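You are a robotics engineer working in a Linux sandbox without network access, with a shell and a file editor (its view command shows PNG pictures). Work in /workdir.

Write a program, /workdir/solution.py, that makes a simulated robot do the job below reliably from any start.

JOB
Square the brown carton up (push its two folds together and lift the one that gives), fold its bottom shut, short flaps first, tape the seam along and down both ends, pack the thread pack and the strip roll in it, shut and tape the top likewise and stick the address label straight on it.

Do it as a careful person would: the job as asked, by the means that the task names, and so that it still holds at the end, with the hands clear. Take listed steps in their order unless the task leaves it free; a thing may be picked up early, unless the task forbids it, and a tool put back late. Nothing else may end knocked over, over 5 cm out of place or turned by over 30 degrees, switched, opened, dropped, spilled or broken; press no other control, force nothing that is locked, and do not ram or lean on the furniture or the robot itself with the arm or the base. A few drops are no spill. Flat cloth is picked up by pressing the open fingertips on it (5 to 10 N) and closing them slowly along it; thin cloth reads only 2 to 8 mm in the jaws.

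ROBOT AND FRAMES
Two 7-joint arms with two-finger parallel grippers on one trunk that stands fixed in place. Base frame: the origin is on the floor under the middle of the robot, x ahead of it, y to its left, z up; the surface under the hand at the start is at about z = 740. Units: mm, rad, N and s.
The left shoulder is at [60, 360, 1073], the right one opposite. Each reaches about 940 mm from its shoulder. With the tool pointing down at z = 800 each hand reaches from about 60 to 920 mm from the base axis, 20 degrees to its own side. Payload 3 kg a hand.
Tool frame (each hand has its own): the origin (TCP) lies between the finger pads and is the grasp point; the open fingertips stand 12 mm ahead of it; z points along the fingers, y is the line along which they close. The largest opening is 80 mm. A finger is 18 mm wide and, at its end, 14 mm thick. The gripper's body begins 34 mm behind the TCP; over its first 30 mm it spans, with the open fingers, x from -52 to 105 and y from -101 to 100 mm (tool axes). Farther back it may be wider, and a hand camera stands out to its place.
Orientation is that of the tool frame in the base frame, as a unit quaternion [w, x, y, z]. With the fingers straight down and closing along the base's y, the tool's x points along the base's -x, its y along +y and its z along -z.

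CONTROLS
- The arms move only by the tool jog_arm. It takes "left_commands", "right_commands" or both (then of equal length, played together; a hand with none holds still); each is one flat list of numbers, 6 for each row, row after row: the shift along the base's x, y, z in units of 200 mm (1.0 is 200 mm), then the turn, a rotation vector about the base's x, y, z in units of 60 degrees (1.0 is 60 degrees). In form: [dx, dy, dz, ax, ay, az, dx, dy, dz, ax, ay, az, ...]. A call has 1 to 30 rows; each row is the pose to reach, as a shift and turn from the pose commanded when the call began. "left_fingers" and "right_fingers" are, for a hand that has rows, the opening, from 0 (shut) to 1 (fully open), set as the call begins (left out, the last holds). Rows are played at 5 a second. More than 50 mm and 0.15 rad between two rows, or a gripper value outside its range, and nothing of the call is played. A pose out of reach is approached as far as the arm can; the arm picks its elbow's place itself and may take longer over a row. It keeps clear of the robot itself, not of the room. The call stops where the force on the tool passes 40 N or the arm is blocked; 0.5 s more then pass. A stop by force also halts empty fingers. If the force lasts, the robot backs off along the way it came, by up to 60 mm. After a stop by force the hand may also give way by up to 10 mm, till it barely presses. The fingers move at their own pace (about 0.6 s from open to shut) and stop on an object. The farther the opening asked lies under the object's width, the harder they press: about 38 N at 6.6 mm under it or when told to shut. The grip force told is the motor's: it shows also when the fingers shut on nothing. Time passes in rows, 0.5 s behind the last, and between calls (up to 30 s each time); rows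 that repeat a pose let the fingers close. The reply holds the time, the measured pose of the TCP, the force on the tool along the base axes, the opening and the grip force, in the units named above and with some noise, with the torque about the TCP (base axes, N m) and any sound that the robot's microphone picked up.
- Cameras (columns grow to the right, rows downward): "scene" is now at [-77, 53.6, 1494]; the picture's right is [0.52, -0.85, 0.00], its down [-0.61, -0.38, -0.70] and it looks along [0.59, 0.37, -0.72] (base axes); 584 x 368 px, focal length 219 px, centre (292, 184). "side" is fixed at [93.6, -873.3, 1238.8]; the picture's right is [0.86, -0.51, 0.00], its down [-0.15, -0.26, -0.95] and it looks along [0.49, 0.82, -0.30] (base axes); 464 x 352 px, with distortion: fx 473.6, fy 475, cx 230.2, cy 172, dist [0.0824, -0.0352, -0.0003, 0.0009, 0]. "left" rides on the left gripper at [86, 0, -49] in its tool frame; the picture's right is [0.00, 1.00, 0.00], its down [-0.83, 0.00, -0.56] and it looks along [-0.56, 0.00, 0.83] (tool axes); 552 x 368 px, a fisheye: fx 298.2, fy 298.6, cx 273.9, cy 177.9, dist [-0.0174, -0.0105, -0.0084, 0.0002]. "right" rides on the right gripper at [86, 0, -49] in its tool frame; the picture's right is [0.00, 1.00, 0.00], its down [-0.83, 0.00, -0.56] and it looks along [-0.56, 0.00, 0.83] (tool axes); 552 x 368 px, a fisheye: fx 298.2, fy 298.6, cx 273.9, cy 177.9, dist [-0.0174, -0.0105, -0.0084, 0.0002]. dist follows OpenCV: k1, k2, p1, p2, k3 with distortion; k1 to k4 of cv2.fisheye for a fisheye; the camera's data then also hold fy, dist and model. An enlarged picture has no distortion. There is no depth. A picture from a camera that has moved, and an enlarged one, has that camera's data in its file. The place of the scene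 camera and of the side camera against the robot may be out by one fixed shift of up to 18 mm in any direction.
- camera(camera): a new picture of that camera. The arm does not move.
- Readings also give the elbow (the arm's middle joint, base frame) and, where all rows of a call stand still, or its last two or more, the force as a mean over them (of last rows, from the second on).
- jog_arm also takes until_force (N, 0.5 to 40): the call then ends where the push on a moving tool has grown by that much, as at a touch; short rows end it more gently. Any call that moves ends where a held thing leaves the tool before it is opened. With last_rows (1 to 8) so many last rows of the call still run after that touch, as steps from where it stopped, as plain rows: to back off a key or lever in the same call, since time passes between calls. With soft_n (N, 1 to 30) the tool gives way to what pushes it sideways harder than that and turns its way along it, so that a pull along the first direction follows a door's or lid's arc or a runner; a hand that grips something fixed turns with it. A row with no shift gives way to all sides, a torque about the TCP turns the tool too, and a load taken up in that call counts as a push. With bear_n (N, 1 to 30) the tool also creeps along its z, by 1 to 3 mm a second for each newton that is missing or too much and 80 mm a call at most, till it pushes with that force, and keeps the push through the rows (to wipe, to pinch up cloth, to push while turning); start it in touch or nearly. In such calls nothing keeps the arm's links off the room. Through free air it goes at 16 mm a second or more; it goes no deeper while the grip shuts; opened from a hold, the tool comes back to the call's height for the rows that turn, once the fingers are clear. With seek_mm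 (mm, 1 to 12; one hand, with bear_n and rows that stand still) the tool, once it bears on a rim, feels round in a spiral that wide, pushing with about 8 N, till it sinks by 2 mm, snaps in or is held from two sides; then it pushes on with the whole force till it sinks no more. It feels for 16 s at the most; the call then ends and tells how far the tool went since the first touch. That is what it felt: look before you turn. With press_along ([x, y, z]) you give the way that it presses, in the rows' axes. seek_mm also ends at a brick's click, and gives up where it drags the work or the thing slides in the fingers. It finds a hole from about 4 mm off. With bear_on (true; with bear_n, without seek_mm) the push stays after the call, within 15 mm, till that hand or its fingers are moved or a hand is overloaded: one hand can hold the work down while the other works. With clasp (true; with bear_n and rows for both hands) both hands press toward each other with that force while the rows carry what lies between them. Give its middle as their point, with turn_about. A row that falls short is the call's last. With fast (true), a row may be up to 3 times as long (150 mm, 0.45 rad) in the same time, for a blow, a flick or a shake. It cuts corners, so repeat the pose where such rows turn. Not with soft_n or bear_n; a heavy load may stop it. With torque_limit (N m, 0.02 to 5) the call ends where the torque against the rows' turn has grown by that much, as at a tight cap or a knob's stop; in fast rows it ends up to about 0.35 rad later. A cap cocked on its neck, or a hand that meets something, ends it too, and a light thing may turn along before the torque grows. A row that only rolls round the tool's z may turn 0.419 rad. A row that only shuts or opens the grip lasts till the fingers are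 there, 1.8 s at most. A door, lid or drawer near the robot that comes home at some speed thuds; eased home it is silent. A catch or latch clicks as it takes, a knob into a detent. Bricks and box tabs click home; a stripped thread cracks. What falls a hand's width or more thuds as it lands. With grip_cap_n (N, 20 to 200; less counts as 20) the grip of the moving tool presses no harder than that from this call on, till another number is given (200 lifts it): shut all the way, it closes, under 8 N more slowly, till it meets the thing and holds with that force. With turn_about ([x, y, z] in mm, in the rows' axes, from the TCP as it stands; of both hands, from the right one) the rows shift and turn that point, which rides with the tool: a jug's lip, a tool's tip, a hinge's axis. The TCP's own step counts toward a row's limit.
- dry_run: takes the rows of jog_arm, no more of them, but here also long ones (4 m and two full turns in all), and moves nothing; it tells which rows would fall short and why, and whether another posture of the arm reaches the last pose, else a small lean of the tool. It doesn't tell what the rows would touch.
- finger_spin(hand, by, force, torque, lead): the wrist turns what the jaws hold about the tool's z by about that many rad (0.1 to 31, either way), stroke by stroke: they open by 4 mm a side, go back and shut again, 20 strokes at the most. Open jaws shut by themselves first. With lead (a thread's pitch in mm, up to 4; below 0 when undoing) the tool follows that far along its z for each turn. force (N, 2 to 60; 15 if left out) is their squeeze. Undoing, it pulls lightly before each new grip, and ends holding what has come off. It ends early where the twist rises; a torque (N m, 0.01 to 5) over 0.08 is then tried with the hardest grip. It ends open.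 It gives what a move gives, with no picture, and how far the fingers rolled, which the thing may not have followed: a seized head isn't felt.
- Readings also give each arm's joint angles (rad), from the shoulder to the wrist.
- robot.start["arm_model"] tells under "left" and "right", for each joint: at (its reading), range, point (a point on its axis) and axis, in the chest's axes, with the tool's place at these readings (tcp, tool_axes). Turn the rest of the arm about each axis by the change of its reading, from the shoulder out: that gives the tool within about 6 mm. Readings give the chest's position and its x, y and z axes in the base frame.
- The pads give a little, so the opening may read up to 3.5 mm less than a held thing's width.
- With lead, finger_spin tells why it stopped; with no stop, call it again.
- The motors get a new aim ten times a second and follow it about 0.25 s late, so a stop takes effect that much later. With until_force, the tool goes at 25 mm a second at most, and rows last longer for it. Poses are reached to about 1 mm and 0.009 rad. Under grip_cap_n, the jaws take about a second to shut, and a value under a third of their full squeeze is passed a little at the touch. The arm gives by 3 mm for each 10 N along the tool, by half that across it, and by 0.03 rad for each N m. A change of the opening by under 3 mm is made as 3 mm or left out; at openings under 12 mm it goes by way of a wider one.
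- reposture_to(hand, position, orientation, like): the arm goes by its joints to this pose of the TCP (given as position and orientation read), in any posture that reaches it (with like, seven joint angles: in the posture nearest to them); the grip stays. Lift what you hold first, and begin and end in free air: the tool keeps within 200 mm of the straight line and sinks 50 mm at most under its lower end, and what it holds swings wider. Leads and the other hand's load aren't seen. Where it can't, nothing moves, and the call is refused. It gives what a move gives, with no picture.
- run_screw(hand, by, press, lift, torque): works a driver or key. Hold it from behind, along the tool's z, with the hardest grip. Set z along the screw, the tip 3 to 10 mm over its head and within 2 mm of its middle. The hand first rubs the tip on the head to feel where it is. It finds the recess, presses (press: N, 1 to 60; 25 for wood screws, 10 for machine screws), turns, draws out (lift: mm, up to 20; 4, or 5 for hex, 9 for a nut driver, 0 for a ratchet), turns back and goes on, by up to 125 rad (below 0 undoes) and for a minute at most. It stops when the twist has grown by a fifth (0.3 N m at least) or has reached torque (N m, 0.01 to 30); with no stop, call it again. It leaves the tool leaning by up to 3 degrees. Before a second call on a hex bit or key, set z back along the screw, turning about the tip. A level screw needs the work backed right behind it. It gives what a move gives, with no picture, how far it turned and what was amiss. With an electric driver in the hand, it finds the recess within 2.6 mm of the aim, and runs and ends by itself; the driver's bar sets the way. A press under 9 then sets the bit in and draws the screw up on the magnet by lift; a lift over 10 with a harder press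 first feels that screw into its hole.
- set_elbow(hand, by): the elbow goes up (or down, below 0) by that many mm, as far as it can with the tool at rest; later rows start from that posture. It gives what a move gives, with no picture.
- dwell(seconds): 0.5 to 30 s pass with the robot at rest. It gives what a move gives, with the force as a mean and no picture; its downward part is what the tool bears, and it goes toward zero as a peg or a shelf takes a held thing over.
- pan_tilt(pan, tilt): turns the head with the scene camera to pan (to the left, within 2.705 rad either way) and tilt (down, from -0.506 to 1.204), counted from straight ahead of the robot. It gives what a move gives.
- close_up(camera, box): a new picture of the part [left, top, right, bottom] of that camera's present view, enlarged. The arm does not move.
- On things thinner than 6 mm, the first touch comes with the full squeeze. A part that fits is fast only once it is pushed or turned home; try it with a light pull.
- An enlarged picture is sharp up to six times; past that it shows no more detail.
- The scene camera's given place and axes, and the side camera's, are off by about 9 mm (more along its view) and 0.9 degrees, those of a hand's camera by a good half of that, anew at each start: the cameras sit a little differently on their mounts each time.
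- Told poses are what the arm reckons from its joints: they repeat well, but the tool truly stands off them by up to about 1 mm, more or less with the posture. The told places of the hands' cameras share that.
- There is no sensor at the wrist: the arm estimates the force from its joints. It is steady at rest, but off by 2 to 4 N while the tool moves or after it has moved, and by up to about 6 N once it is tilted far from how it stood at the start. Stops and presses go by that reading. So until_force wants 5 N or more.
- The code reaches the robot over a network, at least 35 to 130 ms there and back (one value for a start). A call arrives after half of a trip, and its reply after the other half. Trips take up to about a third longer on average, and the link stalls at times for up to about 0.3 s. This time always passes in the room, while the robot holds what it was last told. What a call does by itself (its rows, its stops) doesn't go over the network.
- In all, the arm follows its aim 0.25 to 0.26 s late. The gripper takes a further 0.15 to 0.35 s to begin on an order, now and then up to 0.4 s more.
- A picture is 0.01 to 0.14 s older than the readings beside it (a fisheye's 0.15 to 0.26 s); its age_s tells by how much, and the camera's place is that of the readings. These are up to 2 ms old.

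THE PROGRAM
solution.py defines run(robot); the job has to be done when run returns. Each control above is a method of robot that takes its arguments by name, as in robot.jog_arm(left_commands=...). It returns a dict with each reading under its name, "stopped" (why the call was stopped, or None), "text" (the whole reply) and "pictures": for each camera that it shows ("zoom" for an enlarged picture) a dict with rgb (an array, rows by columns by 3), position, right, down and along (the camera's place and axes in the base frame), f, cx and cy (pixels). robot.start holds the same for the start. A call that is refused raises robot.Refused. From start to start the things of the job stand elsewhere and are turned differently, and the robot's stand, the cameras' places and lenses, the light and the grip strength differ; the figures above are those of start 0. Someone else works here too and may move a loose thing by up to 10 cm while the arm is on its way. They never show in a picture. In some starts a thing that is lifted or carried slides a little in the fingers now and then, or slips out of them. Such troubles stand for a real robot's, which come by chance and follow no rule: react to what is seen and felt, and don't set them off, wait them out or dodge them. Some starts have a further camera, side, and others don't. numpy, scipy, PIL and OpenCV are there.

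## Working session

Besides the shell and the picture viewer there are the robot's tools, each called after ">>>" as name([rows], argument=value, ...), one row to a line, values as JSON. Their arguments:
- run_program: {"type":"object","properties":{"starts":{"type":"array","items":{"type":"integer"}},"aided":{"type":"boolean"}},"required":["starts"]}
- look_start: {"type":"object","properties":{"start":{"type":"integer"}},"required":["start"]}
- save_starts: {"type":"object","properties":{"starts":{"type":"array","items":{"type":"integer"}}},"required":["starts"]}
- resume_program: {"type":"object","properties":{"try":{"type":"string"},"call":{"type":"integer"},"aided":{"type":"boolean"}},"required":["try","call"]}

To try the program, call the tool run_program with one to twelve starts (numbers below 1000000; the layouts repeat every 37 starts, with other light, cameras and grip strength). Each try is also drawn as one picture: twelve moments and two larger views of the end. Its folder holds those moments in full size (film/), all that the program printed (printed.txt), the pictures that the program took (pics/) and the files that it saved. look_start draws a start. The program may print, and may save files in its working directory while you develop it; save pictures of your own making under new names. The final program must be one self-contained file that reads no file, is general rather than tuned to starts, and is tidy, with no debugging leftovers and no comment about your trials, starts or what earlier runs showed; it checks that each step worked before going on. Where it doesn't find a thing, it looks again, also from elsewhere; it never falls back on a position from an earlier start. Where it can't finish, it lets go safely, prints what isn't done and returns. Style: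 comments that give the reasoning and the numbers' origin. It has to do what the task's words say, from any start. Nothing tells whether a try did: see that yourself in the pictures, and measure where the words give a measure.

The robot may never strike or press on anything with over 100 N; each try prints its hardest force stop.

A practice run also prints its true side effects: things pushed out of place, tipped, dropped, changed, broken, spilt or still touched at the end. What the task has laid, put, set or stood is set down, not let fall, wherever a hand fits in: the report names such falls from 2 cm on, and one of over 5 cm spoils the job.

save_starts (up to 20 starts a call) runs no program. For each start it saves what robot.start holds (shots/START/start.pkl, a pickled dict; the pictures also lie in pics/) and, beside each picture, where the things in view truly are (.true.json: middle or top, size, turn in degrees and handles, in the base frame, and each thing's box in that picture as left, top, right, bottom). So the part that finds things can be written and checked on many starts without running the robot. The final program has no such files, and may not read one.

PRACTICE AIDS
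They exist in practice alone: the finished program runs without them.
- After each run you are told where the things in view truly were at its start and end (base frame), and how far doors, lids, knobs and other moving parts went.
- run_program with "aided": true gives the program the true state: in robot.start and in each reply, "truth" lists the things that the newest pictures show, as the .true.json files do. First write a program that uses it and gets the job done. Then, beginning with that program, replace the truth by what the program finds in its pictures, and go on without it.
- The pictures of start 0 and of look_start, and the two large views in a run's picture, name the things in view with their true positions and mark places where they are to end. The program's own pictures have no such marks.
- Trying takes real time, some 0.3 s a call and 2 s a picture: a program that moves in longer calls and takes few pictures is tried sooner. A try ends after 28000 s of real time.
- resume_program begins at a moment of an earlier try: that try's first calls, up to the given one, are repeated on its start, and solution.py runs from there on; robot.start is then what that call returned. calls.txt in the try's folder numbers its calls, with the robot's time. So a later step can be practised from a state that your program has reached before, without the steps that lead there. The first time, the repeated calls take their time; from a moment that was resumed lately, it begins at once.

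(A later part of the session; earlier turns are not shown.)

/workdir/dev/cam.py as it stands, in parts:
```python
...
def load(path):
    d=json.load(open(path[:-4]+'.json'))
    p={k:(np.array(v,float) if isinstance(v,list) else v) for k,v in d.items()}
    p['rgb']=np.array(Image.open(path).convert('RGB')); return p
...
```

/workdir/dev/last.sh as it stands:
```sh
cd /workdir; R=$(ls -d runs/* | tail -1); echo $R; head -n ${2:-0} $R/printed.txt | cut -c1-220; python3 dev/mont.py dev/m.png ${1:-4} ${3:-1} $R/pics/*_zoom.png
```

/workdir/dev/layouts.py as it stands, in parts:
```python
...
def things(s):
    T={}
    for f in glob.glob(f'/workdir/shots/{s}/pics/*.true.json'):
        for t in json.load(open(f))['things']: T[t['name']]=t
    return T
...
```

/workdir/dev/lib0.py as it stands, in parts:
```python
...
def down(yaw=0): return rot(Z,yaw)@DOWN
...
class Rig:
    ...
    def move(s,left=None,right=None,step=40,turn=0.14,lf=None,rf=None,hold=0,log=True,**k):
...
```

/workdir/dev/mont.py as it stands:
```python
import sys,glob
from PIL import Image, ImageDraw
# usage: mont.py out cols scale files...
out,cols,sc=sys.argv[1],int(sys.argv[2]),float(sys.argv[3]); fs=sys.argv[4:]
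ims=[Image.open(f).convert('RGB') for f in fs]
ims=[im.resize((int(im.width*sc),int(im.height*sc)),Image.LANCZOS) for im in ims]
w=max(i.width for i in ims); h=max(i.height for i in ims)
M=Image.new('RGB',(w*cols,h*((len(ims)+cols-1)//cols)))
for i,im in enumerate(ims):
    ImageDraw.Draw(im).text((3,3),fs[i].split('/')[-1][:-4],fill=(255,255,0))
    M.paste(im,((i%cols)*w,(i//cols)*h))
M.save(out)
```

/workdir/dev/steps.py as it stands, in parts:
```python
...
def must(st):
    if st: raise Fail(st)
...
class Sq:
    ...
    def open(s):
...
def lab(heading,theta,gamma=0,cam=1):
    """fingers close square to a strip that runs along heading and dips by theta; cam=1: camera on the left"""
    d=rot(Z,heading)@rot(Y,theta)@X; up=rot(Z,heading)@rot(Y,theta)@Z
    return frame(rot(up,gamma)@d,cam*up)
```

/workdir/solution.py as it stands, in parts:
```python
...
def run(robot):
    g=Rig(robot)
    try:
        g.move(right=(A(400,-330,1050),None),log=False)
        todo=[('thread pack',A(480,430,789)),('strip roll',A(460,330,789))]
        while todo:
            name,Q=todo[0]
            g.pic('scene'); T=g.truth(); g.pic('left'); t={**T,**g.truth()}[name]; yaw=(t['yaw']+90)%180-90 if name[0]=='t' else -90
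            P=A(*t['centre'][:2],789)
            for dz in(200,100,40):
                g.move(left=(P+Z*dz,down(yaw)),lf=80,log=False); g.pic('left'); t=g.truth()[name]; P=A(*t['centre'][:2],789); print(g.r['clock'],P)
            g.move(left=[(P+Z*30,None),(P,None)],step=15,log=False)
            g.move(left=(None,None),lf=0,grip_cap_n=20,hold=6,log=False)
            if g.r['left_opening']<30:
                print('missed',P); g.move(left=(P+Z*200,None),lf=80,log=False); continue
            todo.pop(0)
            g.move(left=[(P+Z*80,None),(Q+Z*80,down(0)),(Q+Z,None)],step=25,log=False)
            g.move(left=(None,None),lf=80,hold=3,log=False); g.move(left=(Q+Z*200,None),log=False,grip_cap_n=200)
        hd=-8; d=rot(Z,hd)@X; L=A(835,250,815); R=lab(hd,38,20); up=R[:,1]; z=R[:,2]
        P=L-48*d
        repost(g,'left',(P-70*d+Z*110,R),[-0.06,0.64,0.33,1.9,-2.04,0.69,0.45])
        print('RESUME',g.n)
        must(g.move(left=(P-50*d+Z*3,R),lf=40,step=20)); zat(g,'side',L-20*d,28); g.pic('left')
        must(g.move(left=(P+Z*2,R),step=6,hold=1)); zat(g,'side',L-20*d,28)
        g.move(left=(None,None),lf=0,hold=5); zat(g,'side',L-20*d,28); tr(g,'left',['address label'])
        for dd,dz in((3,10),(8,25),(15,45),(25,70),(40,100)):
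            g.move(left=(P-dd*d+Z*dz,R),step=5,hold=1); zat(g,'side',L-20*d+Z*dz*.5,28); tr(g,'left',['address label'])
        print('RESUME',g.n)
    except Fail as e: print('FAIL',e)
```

>>> resume_program(try="046_start5", call=212, aided=true)

```text
start 5: the program ran to its end; ended at 395 s after 59 calls; force stops 0; side effects: swap label is still touched; picture: runs/054_start5/film.png
truly, at the start (base frame, mm): brown carton middle [635.0, 34.0, 742.0], turned -87.0 degrees; thread pack middle [660.0, 242.0, 765.0], turned -135.0 degrees; brown carton inside top [595.0, 32.0, 813.0], turned -87.0 degrees; strip roll middle [649.0, 352.0, 765.0], turned -31.0 degrees; address label middle [835.0, 250.0, 815.0], turned -98.0 degrees; brown carton back wall middle [643.0, -106.0, 751.0], turned to 178.0 degrees (shut 90.0, open 0.0); brown carton right wall middle [644.0, -136.0, 744.0], turned to 2.0 degrees (shut 90.0, open 0.0); brown carton back bottom flap middle [562.0, -111.0, 751.0], turned to 0.0 degrees (shut 90.0, open 0.0); brown carton back top flap middle [724.0, -101.0, 751.0], turned to 0.0 degrees (shut 90.0, open 0.0); brown carton right bottom flap middle [567.0, -140.0, 744.0], turned to -0.0 degrees (shut 90.0, open 0.0); brown carton right top flap middle [722.0, -132.0, 744.0], turned to -0.0 degrees (shut 90.0, open 0.0); brown carton front bottom flap middle [554.0, 29.0, 742.0], turned to 0.0 degrees (shut 90.0, open 0.0); brown carton front top flap middle [716.0, 38.0, 742.0], turned to 0.0 degrees (shut 90.0, open 0.0); brown carton left wall middle [633.0, 64.0, 748.0], turned to 2.0 degrees (shut 90.0, open 0.0); brown carton left bottom flap middle [556.0, 59.0, 748.0], turned to 0.0 degrees (shut 90.0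, open 0.0); brown carton left top flap middle [710.0, 68.0, 748.0], turned to 0.0 degrees (shut 90.0, open 0.0)
truly, at the end (base frame, mm): brown carton middle [524.0, 69.0, 856.0], turned -180.0 degrees; thread pack middle [479.0, 431.0, 765.0], turned -180.0 degrees; brown carton inside top [525.0, -3.0, 896.0], turned -180.0 degrees; strip roll middle [469.0, 331.0, 765.0], turned 63.0 degrees; address label middle [782.0, 257.0, 877.0], turned -98.0 degrees; label feeder middle [860.0, 246.0, 777.0], turned -98.0 degrees; brown carton left wall middle [625.0, -2.0, 856.0], turned to 88.9 degrees (shut 90.0, open 0.0); brown carton front bottom flap middle [524.0, 33.0, 902.0], turned to 90.7 degrees (shut 90.0, open 0.0); brown carton left top flap middle [625.0, -2.0, 779.0], turned to 0.1 degrees (shut 90.0, open 0.0); brown carton back wall middle [523.0, -75.0, 856.0], turned to 91.1 degrees (shut 90.0, open 0.0); brown carton back bottom flap middle [522.0, -39.0, 902.0], turned to 90.6 degrees (shut 90.0, open 0.0); brown carton right bottom flap middle [457.0, -4.0, 895.0], turned to 95.1 degrees (shut 90.0, open 0.0); brown carton right wall middle [422.0, -4.0, 856.0], turned to 88.9 degrees (shut 90.0, open 0.0); red tape gun middle [636.0, -409.0, 769.0], turned 35.0 degrees; brown carton back top flap middle [523.0, -74.0, 775.0], turned to 1.1 degrees (shut 90.0, open 0.0); carton leaflet middle [950.0, -71.0, 873.0], turned -89.0 degrees
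truly, parts that move: brown carton back wall turns from 90 (shut) to 0 (open) degrees: 178 at the start, 91.1 to 178 on the way, 91.1 at the end; brown carton right wall turns from 90 (shut) to 0 (open) degrees: 2 at the start, 2 to 88.9 on the way, 88.9 at the end; brown carton back bottom flap turns from 90 (shut) to 0 (open) degrees: 0 at the start, 0 to 90.6 on the way, 90.6 at the end; brown carton back top flap turns from 90 (shut) to 0 (open) degrees: 0 at the start, 0 to 1.1 on the way, 1.1 at the end; brown carton right bottom flap turns from 90 (shut) to 0 (open) degrees: -0 at the start, -0 to 95.1 on the way, 95.1 at the end; brown carton right top flap turns from 90 (shut) to 0 (open) degrees: -0 at the start, -0 to -0 on the way, -0 at the end; brown carton front bottom flap turns from 90 (shut) to 0 (open) degrees: 0 at the start, 0 to 90.7 on the way, 90.7 at the end; brown carton front top flap turns from 90 (shut) to 0 (open) degrees: 0 at the start, -0.1 to 0 on the way, -0.1 at the end
335.7 [660. 242. 789.]
337.2 [660. 242. 789.]
338.5 [660. 242. 789.]
356.0 [649. 352. 789.]
357.4 [649. 352. 789.]
358.7 [611. 291. 789.]
#28 repost left [718.1 266.1 924.5] [-0.145, 0.428, 0.311, 2.028, -2.063, 0.49, 0.436] [264.0, 364.3, 1327.9] 
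RESUME 28
#29 377.9 l [737.9 263.8 818.4] err [-0.1  0.2  0.4] F [2.9 1.3 2.2] op 40.0 ey 366.0 
#33 380.9 l [787.5 256.8 816.7] err [ 0.   0.1 -0.3] F [0.5 2.5 0.9] op 40.0 ey 364.1 
#36 383.4 l [790.  256.5 832.9] err [ 2.5 -0.2 15.9] F [-2.1  2.6 28.5] op 0.8 ey 362.9 
   TRUTH C [524.0, 69.0, 856.0] yaw -180.0 tilt 90 | bbf:90 btf:1 bw:91 fbf:90 ltf:0 lw:88 rbf:95 rw:88 | address label {'centre': [838.0, 249.0, 826.0], 'size': [76.0, 114.0, 0.0], 'yaw': -98.0, 'tilt': 0}
#40 385.0 l [788.3 256.6 829.5] err [ 3.8 -0.5  4.5] F [ 5.   0.8 33.6] op 4.0 ey 365.0 
   TRUTH C [524.0, 69.0, 856.0] yaw -180.0 tilt 90 | bbf:90 btf:1 bw:91 fbf:90 ltf:0 lw:88 rbf:95 rw:88 | address label {'centre': [837.0, 249.0, 823.0], 'size': [76.0, 114.0, 0.0], 'yaw': -98.0, 'tilt': 0}
#44 387.0 l [784.  257.3 834.8] err [ 4.5 -0.5 -5.2] F [14.4 -1.1 15.6] op 0.8 ey 363.9 
   TRUTH C [524.0, 69.0, 856.0] yaw -180.0 tilt 90 | bbf:90 btf:1 bw:91 fbf:90 ltf:0 lw:88 rbf:95 rw:88 | address label {'centre': [831.0, 250.0, 827.0], 'size': [76.0, 114.0, 0.0], 'yaw': -98.0, 'tilt': 5}
#48 389.2 l [769.7 259.2 843.5] err [ -2.9   0.4 -16.5] F [-1.   1.4  0.9] op 0.4 ey 366.0 
   TRUTH C [524.0, 69.0, 856.0] yaw -180.0 tilt 90 | bbf:90 btf:1 bw:91 fbf:90 ltf:0 lw:88 rbf:95 rw:88 | address label {'centre': [817.0, 252.0, 831.0], 'size': [76.0, 114.0, 0.0], 'yaw': -98.0, 'tilt': 11}
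#52 392.2 l [763.5 259.6 885.6] err [ 0.8 -0.6  0.6] F [ 2.   3.9 -0.3] op 0.4 ey 365.1 
   TRUTH C [524.0, 69.0, 856.0] yaw -180.0 tilt 90 | bbf:90 btf:1 bw:91 fbf:90 ltf:0 lw:88 rbf:95 rw:88 | address label {'centre': [802.0, 254.0, 852.0], 'size': [76.0, 114.0, 0.0], 'yaw': -98.0, 'tilt': 42}
#56 394.8 l [748.6 261.9 915.8] err [ 0.7 -0.3  0.8] F [ 2.   0.3 -0.6] op 0.4 ey 365.0 
   TRUTH C [524.0, 69.0, 856.0] yaw -180.0 tilt 90 | bbf:90 btf:1 bw:91 fbf:90 ltf:0 lw:88 rbf:95 rw:88 | address label {'centre': [782.0, 257.0, 877.0], 'size': [76.0, 114.0, 0.0], 'yaw': -98.0, 'tilt': 50}
RESUME 59
```

```bash
cd /workdir; sh dev/last.sh 4 14 0.8
```

```text
runs/054_start5
335.7 [660. 242. 789.]
337.2 [660. 242. 789.]
338.5 [660. 242. 789.]
356.0 [649. 352. 789.]
357.4 [649. 352. 789.]
358.7 [611. 291. 789.]
#28 repost left [718.1 266.1 924.5] [-0.145, 0.428, 0.311, 2.028, -2.063, 0.49, 0.436] [264.0, 364.3, 1327.9] 
RESUME 28
#29 377.9 l [737.9 263.8 818.4] err [-0.1  0.2  0.4] F [2.9 1.3 2.2] op 40.0 ey 366.0 
#33 380.9 l [787.5 256.8 816.7] err [ 0.   0.1 -0.3] F [0.5 2.5 0.9] op 40.0 ey 364.1 
#36 383.4 l [790.  256.5 832.9] err [ 2.5 -0.2 15.9] F [-2.1  2.6 28.5] op 0.8 ey 362.9 
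   TRUTH C [524.0, 69.0, 856.0] yaw -180.0 tilt 90 | bbf:90 btf:1 bw:91 fbf:90 ltf:0 lw:88 rbf:95 rw:88 | address label {'centre': [838.0, 249.0, 826.0], 'size': [76.0, 114.0, 0.0], 'yaw': -98.0, 'tilt': 0}
#40 385.0 l [788.3 256.6 829.5] err [ 3.8 -0.5  4.5] F [ 5.   0.8 33.6] op 4.0 ey 365.0 
   TRUTH C [524.0, 69.0, 856.0] yaw -180.0 tilt 90 | bbf:90 btf:1 bw:91 fbf:90 ltf:0 lw:88 rbf:95 rw:88 | address label {'centre': [837.0, 249.0, 823.0], 'size': [76.0, 114.0, 0.0], 'yaw': -98.0, 'tilt': 0}
```

View /workdir/dev/m.png

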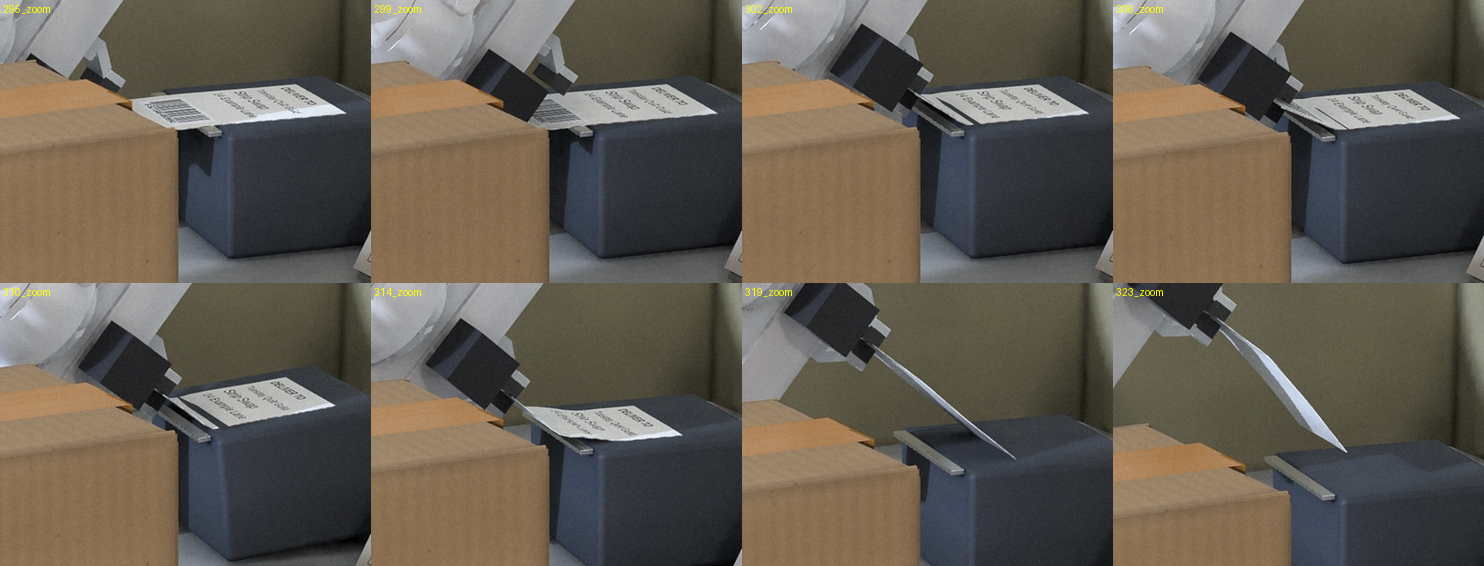

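```bash
cd /workdir; python3 - <<'EOF'
s=open('solution.py').read()
i=s.index("        must(g.move(left=(P-50*d")
s=s[:i].replace("; print(g.r['clock'],P)","")+"""        must(g.move(left=(P-50*d+Z*3,R),lf=36,step=20,log=False))
        must(g.move(left=[(P+Z*3,R),(P+Z*22,R)],step=6,hold=1)); zat(g,'side',L-20*d,24)
        g.move(left=(None,None),lf=0,hold=5); zat(g,'side',L-20*d,24); tr(g,'left',['address label'])
        g.move(left=[(P-dd*d+Z*dz,R) for dd,dz in((10,40),(25,70),(40,110),(60,200))],step=10,hold=1); tr(g,'left',['address label'])
        zt=903.75; E=A(525+57,-3+30,zt); R=lab(0,38,20)
        g.move(left=[(E+A(-75,100,130),R),(E+A(-75,0,110),R)],hold=2); zat(g,'side',E+A(-50,0,30),40); tr(g,'left',['address label'])
        for x,z in((-76,85),(-87,68),(-96,48),(-103,27)):
            must(g.move(left=(E+A(x,0,z),R),step=5,hold=1,log=False)); zat(g,'side',E+A(-50,0,30),40); tr(g,'left',['address label'])
        g.move(right=[(E+A(40,-150,100),down(90)),(E+A(-15,0,60),down(180)),(E+A(-15,0,25),None)],rf=0,log=False)
        must(g.move(right=(E+A(-15,0,8),None),step=3,hold=2)); zat(g,'side',E+A(-50,0,30),40)
        g.move(left=(E+A(-102,0,29),R),lf=14,hold=3); zat(g,'side',E+A(-50,0,30),40)
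        for x,z in((-115,32),(-140,40)):
            must(g.move(left=(E+A(x,0,z),R),step=3,hold=1)); zat(g,'side',E+A(-50,0,30),40); tr(g,'left',['address label'])
        g.move(left=(E+A(-200,200,150),R),log=False)
        for x in(-57,-97):
            g.move(right=[(g.cmd['right'][0]+Z*25,None),(E+A(x,0,33),None)],step=10,log=False)
            must(g.move(right=(E+A(x,0,8),None),step=3,hold=2))
        g.move(right=(E+A(0,-100,150),None),log=False); zat(g,'side',E+A(-50,0,30),40); tr(g,'scene',['address label'])
    except Fail as e: print('FAIL',e)
"""
open('solution.py','w').write(s)
EOF
```

```text
(no output)
```

>>> resume_program(try="046_start5", call=212, aided=true)

```text
start 5: the program ran to its end; ended at 450 s after 99 calls; force stops 0; side effects: none; picture: runs/055_start5/film.png
truly, at the start (base frame, mm): brown carton middle [635.0, 34.0, 742.0], turned -87.0 degrees; thread pack middle [660.0, 242.0, 765.0], turned -135.0 degrees; brown carton inside top [595.0, 32.0, 813.0], turned -87.0 degrees; strip roll middle [649.0, 352.0, 765.0], turned -31.0 degrees; address label middle [835.0, 250.0, 815.0], turned -98.0 degrees; brown carton back wall middle [643.0, -106.0, 751.0], turned to 178.0 degrees (shut 90.0, open 0.0); brown carton right wall middle [644.0, -136.0, 744.0], turned to 2.0 degrees (shut 90.0, open 0.0); brown carton back bottom flap middle [562.0, -111.0, 751.0], turned to 0.0 degrees (shut 90.0, open 0.0); brown carton back top flap middle [724.0, -101.0, 751.0], turned to 0.0 degrees (shut 90.0, open 0.0); brown carton right bottom flap middle [567.0, -140.0, 744.0], turned to -0.0 degrees (shut 90.0, open 0.0); brown carton right top flap middle [722.0, -132.0, 744.0], turned to -0.0 degrees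 (shut 90.0, open 0.0); brown carton front bottom flap middle [554.0, 29.0, 742.0], turned to 0.0 degrees (shut 90.0, open 0.0); brown carton front top flap middle [716.0, 38.0, 742.0], turned to 0.0 degrees (shut 90.0, open 0.0); brown carton left wall middle [633.0, 64.0, 748.0], turned to 2.0 degrees (shut 90.0, open 0.0); brown carton left bottom flap middle [556.0, 59.0, 748.0], turned to 0.0 degrees (shut 90.0, open 0.0); brown carton left top flap middle [710.0, 68.0, 748.0], turned to 0.0 degrees (shut 90.0, open 0.0)
truly, at the end (base frame, mm): brown carton middle [523.0, 70.0, 856.0], turned -180.0 degrees; thread pack middle [479.0, 431.0, 765.0], turned -180.0 degrees; brown carton inside top [524.0, -2.0, 896.0], turned -180.0 degrees; strip roll middle [459.0, 331.0, 765.0], turned 53.0 degrees; address label middle [526.0, 27.0, 904.0], turned -90.0 degrees; brown carton back bottom flap middle [521.0, -38.0, 902.0], turned to 90.5 degrees (shut 90.0, open 0.0); brown carton left bottom flap middle [589.0, -1.0, 894.0], turned to 97.5 degrees (shut 90.0, open 0.0); brown carton front bottom flap middle [523.0, 34.0, 902.0], turned to 90.7 degrees (shut 90.0, open 0.0); brown carton back wall middle [522.0, -74.0, 856.0], turned to 91.1 degrees (shut 90.0, open 0.0); brown carton right bottom flap middle [456.0, -3.0, 895.0], turned to 94.6 degrees (shut 90.0, open 0.0); brown carton left wall middle [624.0, -2.0, 856.0], turned to 88.9 degrees (shut 90.0, open 0.0); brown carton right wall middle [421.0, -3.0, 856.0], turned to 88.9 degrees (shut 90.0, open 0.0); brown carton back top flap middle [522.0, -73.0, 775.0], turned to 0.9 degrees (shut 90.0, open 0.0); brown carton left top flap middle [624.0, -2.0, 779.0], turned to 0.1 degrees (shut 90.0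, open 0.0); brown carton front top flap middle [523.0, 69.0, 775.0], turned to 1.0 degrees (shut 90.0, open 0.0); brown carton right top flap middle [421.0, -3.0, 779.0], turned to -0.0 degrees (shut 90.0, open 0.0)
truly, parts that move: brown carton back wall turns from 90 (shut) to 0 (open) degrees: 178 at the start, 91.1 to 178 on the way, 91.1 at the end; brown carton right wall turns from 90 (shut) to 0 (open) degrees: 2 at the start, 2 to 88.9 on the way, 88.9 at the end; brown carton back bottom flap turns from 90 (shut) to 0 (open) degrees: 0 at the start, 0 to 90.6 on the way, 90.5 at the end; brown carton back top flap turns from 90 (shut) to 0 (open) degrees: 0 at the start, 0 to 1.1 on the way, 0.9 at the end; brown carton right bottom flap turns from 90 (shut) to 0 (open) degrees: -0 at the start, -0 to 95.1 on the way, 94.6 at the end; brown carton right top flap turns from 90 (shut) to 0 (open) degrees: -0 at the start, -0 to -0 on the way, -0 at the end; brown carton front bottom flap turns from 90 (shut) to 0 (open) degrees: 0 at the start, 0 to 90.7 on the way, 90.7 at the end; brown carton front top flap turns from 90 (shut) to 0 (open) degrees: 0 at the start, -0.1 to 1.2 on the way, 1 at the end
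: 49}
   TRUTH C [524.0, 69.0, 856.0] yaw -180.0 tilt 90 | bbf:90 btf:1 bw:91 fbf:90 ftf:0 ltf:0 lw:88 rbf:95 rtf:0 rw:88 | address label {'centre': [543.0, 27.0, 948.0], 'size': [76.0, 114.0, 0.0], 'yaw': -90.0, 'tilt': 50}
   TRUTH C [524.0, 69.0, 856.0] yaw -180.0 tilt 90 | bbf:90 btf:1 bw:91 fbf:90 ftf:0 ltf:0 lw:88 rbf:95 rtf:0 rw:88 | address label {'centre': [538.0, 27.0, 938.0], 'size': [76.0, 114.0, 0.0], 'yaw': -90.0, 'tilt': 39}
   TRUTH C [524.0, 69.0, 856.0] yaw -180.0 tilt 90 | bbf:90 btf:1 bw:91 fbf:90 ftf:0 ltf:0 lw:88 rbf:95 rtf:0 rw:88 | address label {'centre': [535.0, 26.0, 928.0], 'size': [76.0, 114.0, 0.0], 'yaw': -90.0, 'tilt': 26}
   TRUTH C [523.0, 69.0, 856.0] yaw -180.0 tilt 90 | bbf:90 btf:1 bw:91 fbf:90 ftf:0 ltf:0 lw:88 rbf:94 rtf:0 rw:88 | address label {'centre': [530.0, 26.0, 918.0], 'size': [76.0, 114.0, 0.0], 'yaw': -90.0, 'tilt': 6}
#71 424.1 r [567.2  27.3 916.5] err [0.2 0.3 4.8] F [ 0.8 -1.   7.1] op 0.0 ey -408.0 
#74 425.8 l [478.9  27.2 931.5] err [-1.1  0.2 -1.2] F [1.  3.1 0.9] op 14.2 ey 278.9 
#77 427.8 l [465.8  27.1 933.8] err [-1.2  0.1 -2. ] F [0.4 3.1 0. ] op 14.2 ey 279.2 
   TRUTH C [523.0, 69.0, 856.0] yaw -180.0 tilt 90 | bbf:90 btf:0 bw:91 fbf:90 ftf:0 ltf:0 lw:88 rbf:94 rtf:0 rw:88 | address label {'centre': [527.0, 27.0, 912.0], 'size': [76.0, 114.0, 0.0], 'yaw': -90.0, 'tilt': 8}
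#81 431.0 l [440.7  27.3 942.4] err [-1.3  0.3 -1.4] F [ 0.7  1.5 -1.2] op 14.2 ey 281.1 
   TRUTH C [523.0, 69.0, 856.0] yaw -180.0 tilt 90 | bbf:90 btf:0 bw:91 fbf:90 ftf:0 ltf:0 lw:88 rbf:94 rtf:0 rw:88 | address label {'centre': [526.0, 27.0, 905.0], 'size': [76.0, 114.0, 0.0], 'yaw': -90.0, 'tilt': 2}
  elbow [27.1, 345.9, 1398.0] [0.501, -0.309, 0.342, 2.726, -1.253, 0.848, 0.396] left hand out of reach, approached as far as the arm can: row 1
  elbow [-13.9, 374.0, 1391.0] [0.503, -0.466, 0.291, 2.824, -1.218, 0.806, 0.302] left hand out of reach, approached as far as the arm can: row 1
  elbow [-55.2, 403.0, 1375.0] [0.511, -0.632, 0.225, 2.916, -1.182, 0.782, 0.185] left hand out of reach, approached as far as the arm can: row 1
#93 443.2 r [525.4  27.9 916.1] err [0.4 0.9 4.4] F [-1.9 -0.9  2.4] op 0.0 ey -422.0 
#95 448.1 r [485.3  27.6 916.1] err [0.3 0.6 4.4] F [ 0.7 -0.2  4.7] op 0.0 ey -433.0 
   TRUTH C [523.0, 70.0, 856.0] yaw -180.0 tilt 90 | bbf:90 btf:0 bw:91 fbf:90 ftf:1 ltf:0 lw:88 rbf:94 rtf:0 rw:88 | address label {'centre': [526.0, 27.0, 904.0], 'size': [76.0, 114.0, 0.0], 'yaw': -90.0, 'tilt': 0}
```

```bash
cd /workdir; sh dev/last.sh 4 0 0.8
```

```text
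runs/055_start5
```

View /workdir/dev/m.png

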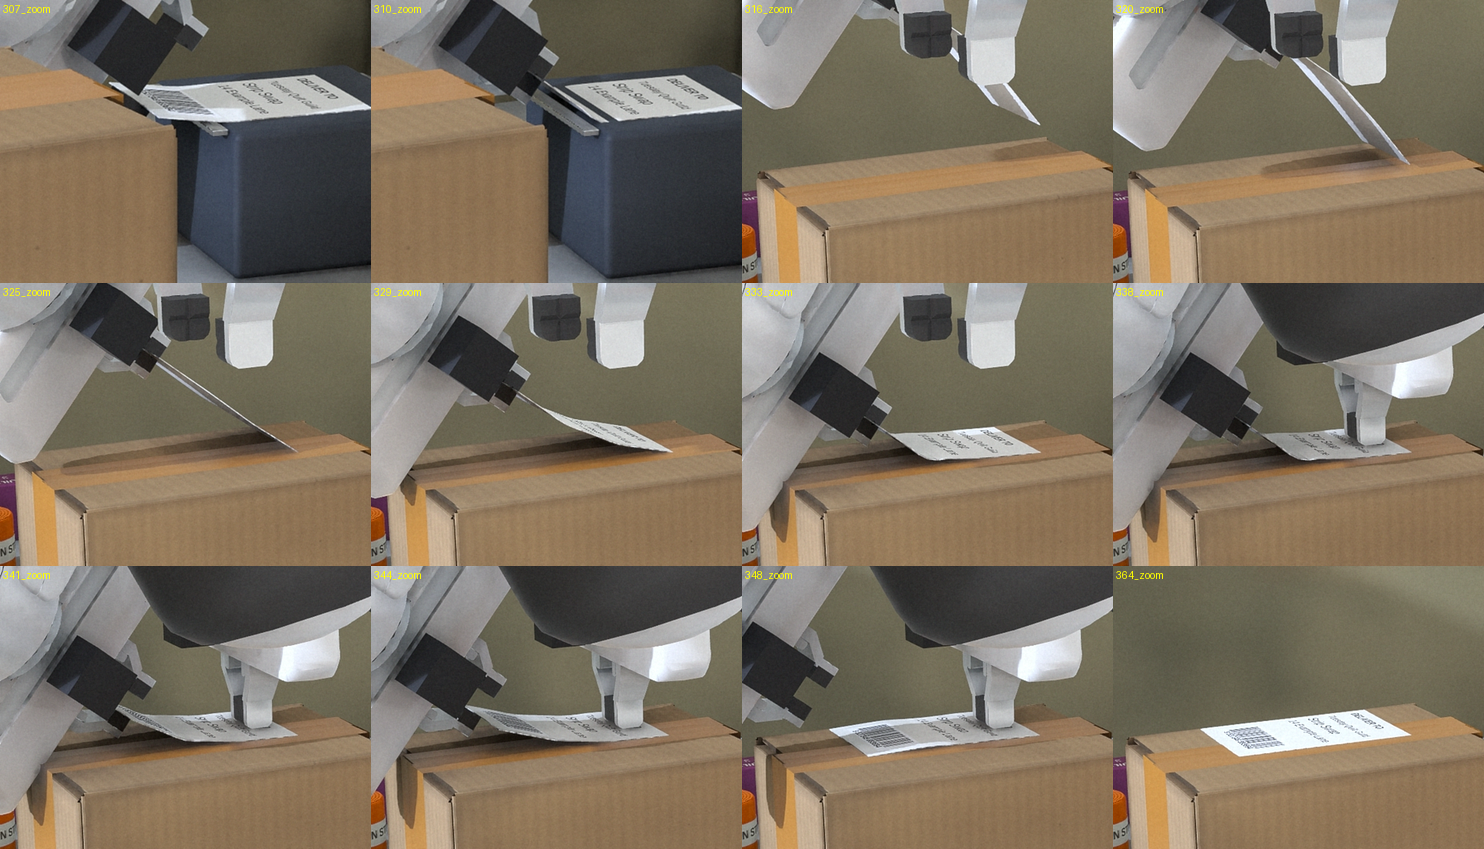

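```bash
cd /workdir/dev; python3 - <<'EOF'
from layouts import things
for s in range(37):
    T=things(s); f=lambda n:(tuple(int(v) for v in T[n]['centre'][:2])+(int(T[n]['yaw']),)) if n in T else None
    l=f('carton leaflet')
    print(s,'foot',l and (l[0]-96,l[1],l[2]+90),'gun',f('red tape gun'),'C',f('brown carton'),'pk',f('thread pack'),'rl',f('strip roll') and f('strip roll')[:2],'fd',f('label feeder') and f('label feeder')[:2])
EOF
python3 layouts.py
```

```text
0 foot None gun None C (638, 61, -74) pk (651, 403, 15) rl (630, 268) fd None
1 foot (888, -55, 0) gun (708, -309, 21) C (630, 64, -107) pk (607, 349, -176) rl (660, 248) fd None
2 foot (798, -76, 0) gun (768, -380, -1) C (547, 21, -129) pk (590, 222, -59) rl (719, 98) fd (771, 252)
3 foot None gun None C (644, 91, -67) pk (578, 353, 93) rl (729, 386) fd None
4 foot None gun (695, -384, 35) C None pk (641, 269, 51) rl (637, 410) fd None
5 foot None gun None C (635, 34, -87) pk (660, 242, -135) rl (649, 352) fd None
6 foot None gun (638, -219, 5) C (690, 131, -102) pk (636, 417, -1) rl (675, 326) fd (833, 396)
7 foot None gun (642, -349, 31) C None pk (599, 278, -176) rl (729, 147) fd None
8 foot None gun None C (690, -12, -82) pk (696, 313, -117) rl (648, 175) fd None
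9 foot (846, -11, -1) gun (654, -271, 11) C None pk (598, 414, -64) rl (784, 158) fd None
10 foot (828, -36, 0) gun (633, -314, -8) C (577, 148, -98) pk (539, 451, -92) rl (731, 447) fd (801, 305)
11 foot None gun None C (698, 28, -114) pk (635, 247, -116) rl (763, 218) fd (799, 369)
12 foot None gun None C None pk (553, 395, 39) rl (732, 265) fd None
13 foot None gun (523, -324, -14) C None pk (460, 223, -54) rl (413, 332) fd None
14 foot None gun None C (636, 53, -67) pk (633, 261, 146) rl (536, 391) fd None
15 foot (686, -50, -2) gun None C (565, 38, -90) pk (479, 334, -77) rl (562, 255) fd None
16 foot (862, -10, -2) gun (661, -310, 11) C None pk (524, 247, 58) rl (687, 449) fd None
17 foot None gun (599, -334, -3) C None pk (649, 334, -62) rl (526, 283) fd None
18 foot None gun None C (674, 71, -91) pk (402, 239, -134) rl (730, 448) fd (737, 306)
19 foot None gun None C (581, 113, -53) pk (668, 348, -64) rl (538, 302) fd None
20 foot None gun (573, -272, 26) C None pk (565, 357, 48) rl (445, 277) fd (760, 288)
21 foot None gun None C (508, -39, 169) pk (664, 250, -151) rl (603, 389) fd (842, 270)
22 foot None gun (684, -318, 12) C (723, 24, -90) pk (601, 247, 115) rl (772, 213) fd None
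23 foot None gun None C (692, 36, -120) pk (605, 313, -172) rl (739, 280) fd (870, 370)
24 foot None gun None C (671, 47, -82) pk (504, 389, 107) rl (456, 222) fd (730, 329)
25 foot (714, -59, -2) gun None C None pk (551, 348, 120) rl (486, 175) fd None
26 foot None gun None C None pk (592, 269, 63) rl (412, 242) fd (749, 261)
27 foot (775, -55, 2) gun None C (540, 24, -66) pk (612, 226, 165) rl (421, 191) fd None
28 foot None gun None C (547, 29, -80) pk (573, 335, 64) rl (603, 214) fd None
29 foot None gun None C (732, 55, 158) pk (474, 316, 138) rl (669, 328) fd None
30 foot None gun (662, -274, 29) C (584, 145, -73) pk (716, 277, -72) rl (606, 427) fd None
31 foot None gun None C None pk (691, 377, 1) rl (476, 244) fd None
32 foot (938, -5, 0) gun (794, -326, 12) C (725, 93, -109) pk (754, 388, 20) rl (545, 310) fd None
33 foot (769, 7, -10) gun None C (550, 52, -94) pk (655, 309, -44) rl (491, 242) fd (813, 364)
34 foot None gun None C (612, 102, -70) pk (733, 397, -56) rl (595, 288) fd None
35 foot None gun None C (633, -5, -67) pk (647, 423, 77) rl (466, 188) fd (785, 256)
36 foot (770, 16, 4) gun (639, -337, -12) C (544, 80, -82) pk (566, 339, 78) rl (476, 318) fd (732, 319)
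4 ['thread pack', 'brown carton inside', 'strip roll', 'address label', 'brown carton back wall', 'brown carton back top flap', 'brown carton back bottom flap', 'brown carton right bottom flap', 'brown carton front top flap', 'brown carton left wall', 'brown carton left top flap', 'brown carton front bottom flap', 'red tape gun', 'brown carton left bottom flap']
7 ['thread pack', 'brown carton inside', 'strip roll', 'address label', 'brown carton back top flap', 'brown carton back wall', 'brown carton front top flap', 'brown carton right top flap', 'brown carton left top flap', 'brown carton right wall', 'brown carton left wall', 'brown carton back bottom flap', 'brown carton right bottom flap', 'brown carton front bottom flap', 'brown carton left bottom flap', 'red tape gun']
9 ['thread pack', 'brown carton inside', 'strip roll', 'address label', 'carton leaflet', 'brown carton left bottom flap', 'brown carton back top flap', 'brown carton front bottom flap', 'brown carton front top flap', 'brown carton left top flap', 'red tape gun', 'brown carton left wall', 'brown carton back wall', 'brown carton back bottom flap']
12 ['thread pack', 'brown carton inside', 'strip roll', 'address label', 'brown carton right bottom flap', 'brown carton back bottom flap', 'brown carton left bottom flap', 'brown carton back wall', 'brown carton front bottom flap', 'brown carton left wall', 'brown carton back top flap']
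13 ['thread pack', 'brown carton inside', 'strip roll', 'address label', 'brown carton back bottom flap', 'brown carton back wall', 'brown carton right bottom flap', 'brown carton right wall', 'brown carton front bottom flap', 'brown carton left bottom flap', 'brown carton left wall', 'brown carton back top flap', 'brown carton right top flap', 'brown carton front top flap', 'brown carton left top flap', 'red tape gun']
16 ['thread pack', 'brown carton inside', 'strip roll', 'address label', 'brown carton back wall', 'brown carton back bottom flap', 'brown carton right bottom flap', 'brown carton back top flap', 'brown carton front bottom flap', 'brown carton left wall', 'brown carton left bottom flap', 'brown carton front top flap', 'brown carton left top flap', 'red tape gun', 'carton leaflet']
17 ['thread pack', 'brown carton inside', 'strip roll', 'address label', 'brown carton back top flap', 'brown carton right top flap', 'brown carton back wall', 'brown carton front top flap', 'brown carton left top flap', 'brown carton right wall', 'brown carton left wall', 'red tape gun', 'brown carton back bottom flap', 'brown carton right bottom flap', 'brown carton left bottom flap', 'brown carton front bottom flap']
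20 ['thread pack', 'brown carton inside', 'strip roll', 'address label', 'brown carton left top flap', 'brown carton front top flap', 'brown carton left wall', 'brown carton back top flap', 'brown carton right top flap', 'brown carton back wall', 'brown carton left bottom flap', 'brown carton front bottom flap', 'red tape gun', 'brown carton right wall', 'brown carton back bottom flap', 'label feeder']
25 ['thread pack', 'brown carton inside', 'strip roll', 'address label', 'brown carton back wall', 'brown carton back top flap', 'brown carton front top flap', 'brown carton left wall', 'brown carton left top flap', 'brown carton right wall', 'brown carton right top flap', 'brown carton back bottom flap', 'brown carton front bottom flap', 'brown carton left bottom flap', 'brown carton right bottom flap', 'carton leaflet']
26 ['thread pack', 'brown carton inside', 'strip roll', 'address label', 'brown carton back top flap', 'brown carton back wall', 'brown carton right top flap', 'brown carton right wall', 'brown carton front top flap', 'brown carton back bottom flap', 'brown carton left top flap', 'brown carton right bottom flap', 'brown carton left wall', 'brown carton front bottom flap', 'brown carton left bottom flap', 'label feeder']
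31 ['thread pack', 'brown carton inside', 'strip roll', 'address label', 'brown carton right wall', 'brown carton back wall', 'brown carton right top flap', 'brown carton right bottom flap', 'brown carton back top flap', 'brown carton back bottom flap', 'brown carton front top flap', 'brown carton front bottom flap', 'brown carton left wall', 'brown carton left top flap', 'brown carton left bottom flap']
```

View /workdir/dev/m.png

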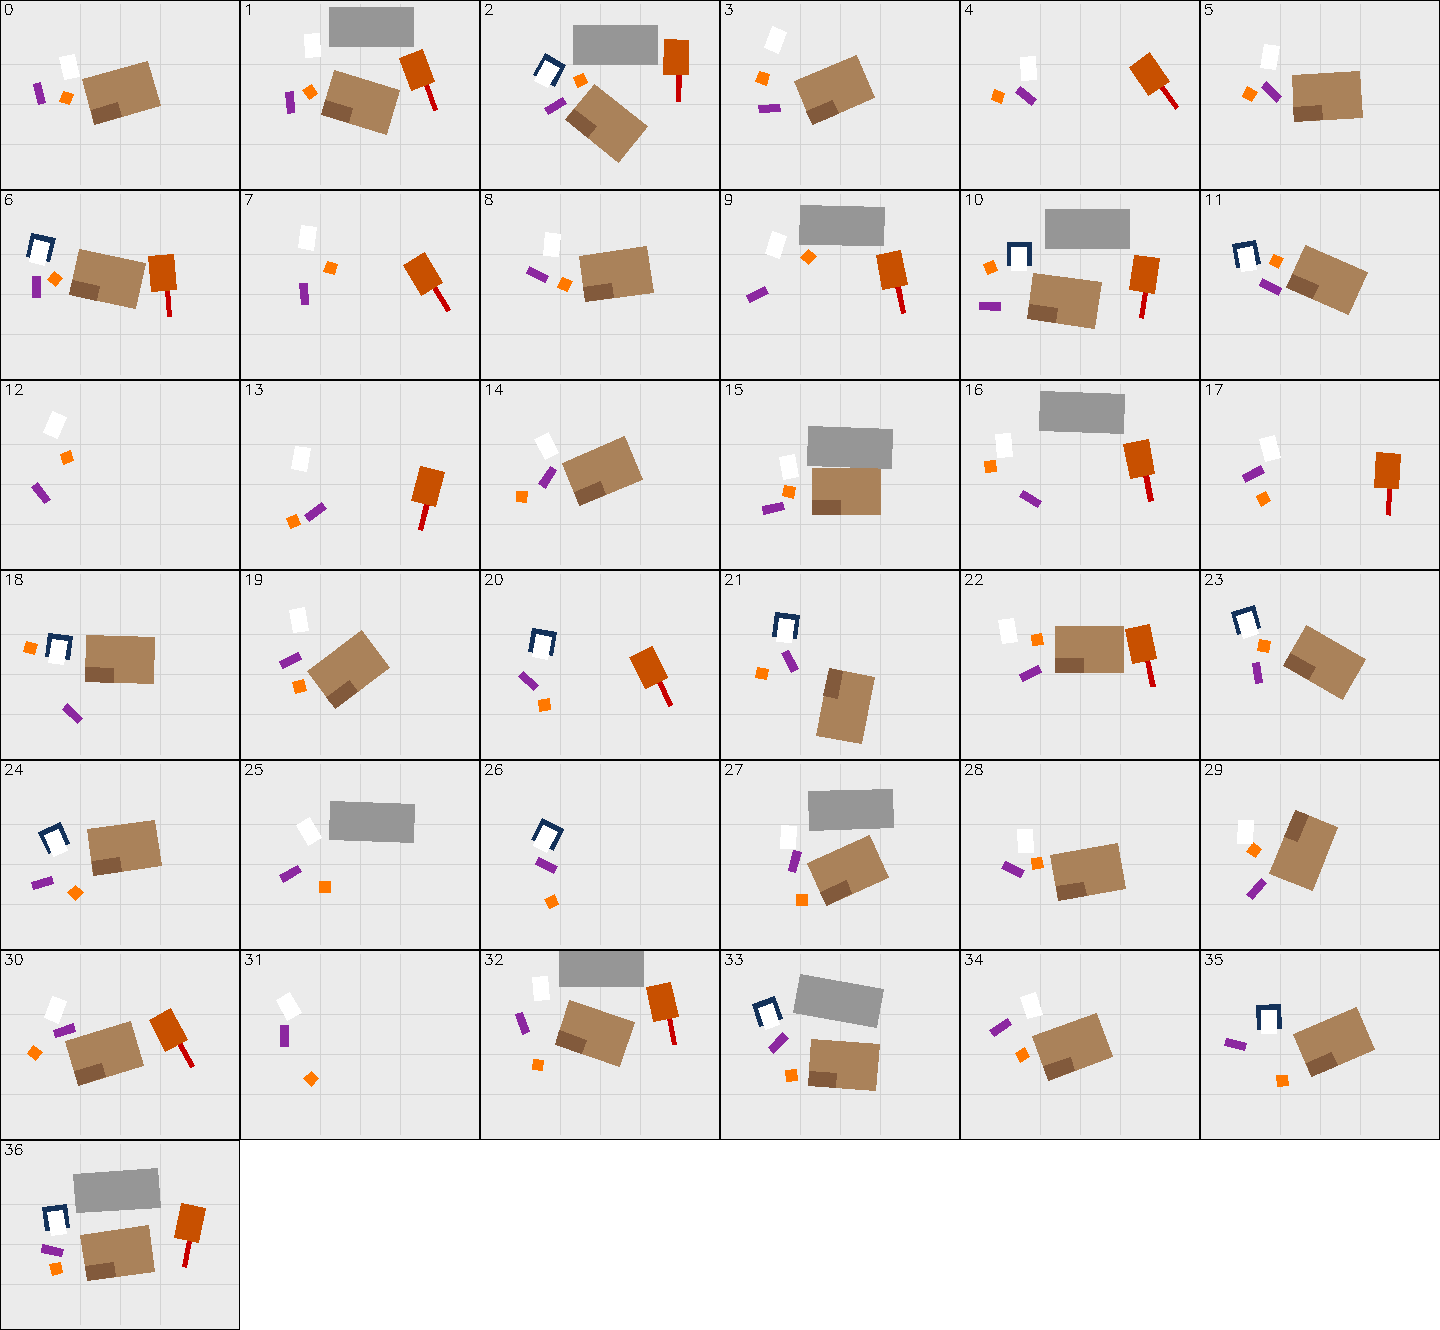

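```bash
cd /workdir/dev; cat > t2.py <<'EOF'
import pickle,json,numpy as np,cv2,cam
from layouts import things
import matplotlib; matplotlib.use('Agg'); import matplotlib.pyplot as plt
fig,ax=plt.subplots(1,3,figsize=(18,7)); gam=[]
cols={'brown carton':'brown','thread pack':'purple','strip roll':'orange','red tape gun':'red','address label':'c','label feeder':'b'}
for s in range(37):
    st=pickle.load(open(f'../shots/{s}/start.pkl','rb'))
    for c in('scene','left','right'):
        p=cam.load(f'../shots/{s}/pics/000_{c}.png'); H,W=p['rgb'].shape[:2]
        uv=np.stack(np.meshgrid(np.arange(W),np.arange(H)),-1); P=cam.onz(p,uv,740); d=cam.ray(p,uv)
        m=(P[...,0]>340)&(P[...,0]<700)&(abs(P[...,1])<480)&(d[...,2]<0)
        L=np.log(cv2.GaussianBlur(p['rgb'].astype(np.float32),(0,0),.8)+4); ch=np.stack([L[...,0]-L[...,1],L[...,2]-L[...,1]],-1)
        if m.sum()<500: continue
        w=np.median(ch[m],0)
        for r in(.2,.1): w=np.median(ch[m&(np.linalg.norm(ch-w,axis=-1)<r)],0)
        ch-=w; v=L.mean(-1); v0=np.median(v[m&(np.linalg.norm(ch,axis=-1)<.1)])
        ax[2].plot(*w,'k.'); i=np.random.choice(m.sum(),150); ax[0].plot(*ch[m][i].T,'.',c='gray',ms=1)
        for t in json.load(open(f'../shots/{s}/pics/000_{c}.true.json'))['things']:
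            if t['name'] in cols and 'box' in t:
                b=np.clip(t['box'],0,[W,H,W,H]); q=ch[b[1]:b[3],b[0]:b[2]].reshape(-1,2); vv=(v[b[1]:b[3],b[0]:b[2]]-v0).ravel()
                if len(q)>20:
                    i=np.random.choice(len(q),80); ax[0].plot(*q[i].T,'.',c=cols[t['name']],ms=1.5); ax[1].plot(q[i,0]-q[i,1],vv[i],'.',c=cols[t['name']],ms=1.5)
for a in ax: a.grid()
plt.tight_layout(); plt.savefig('m.png',dpi=90)
EOF
python3 t2.py
```

```text
Traceback (most recent call last):
  File "/workdir/dev/t2.py", line 3, in <module>
    import matplotlib; matplotlib.use('Agg'); import matplotlib.pyplot as plt
    ^^^^^^^^^^^^^^^^^
ModuleNotFoundError: No module named 'matplotlib'
```

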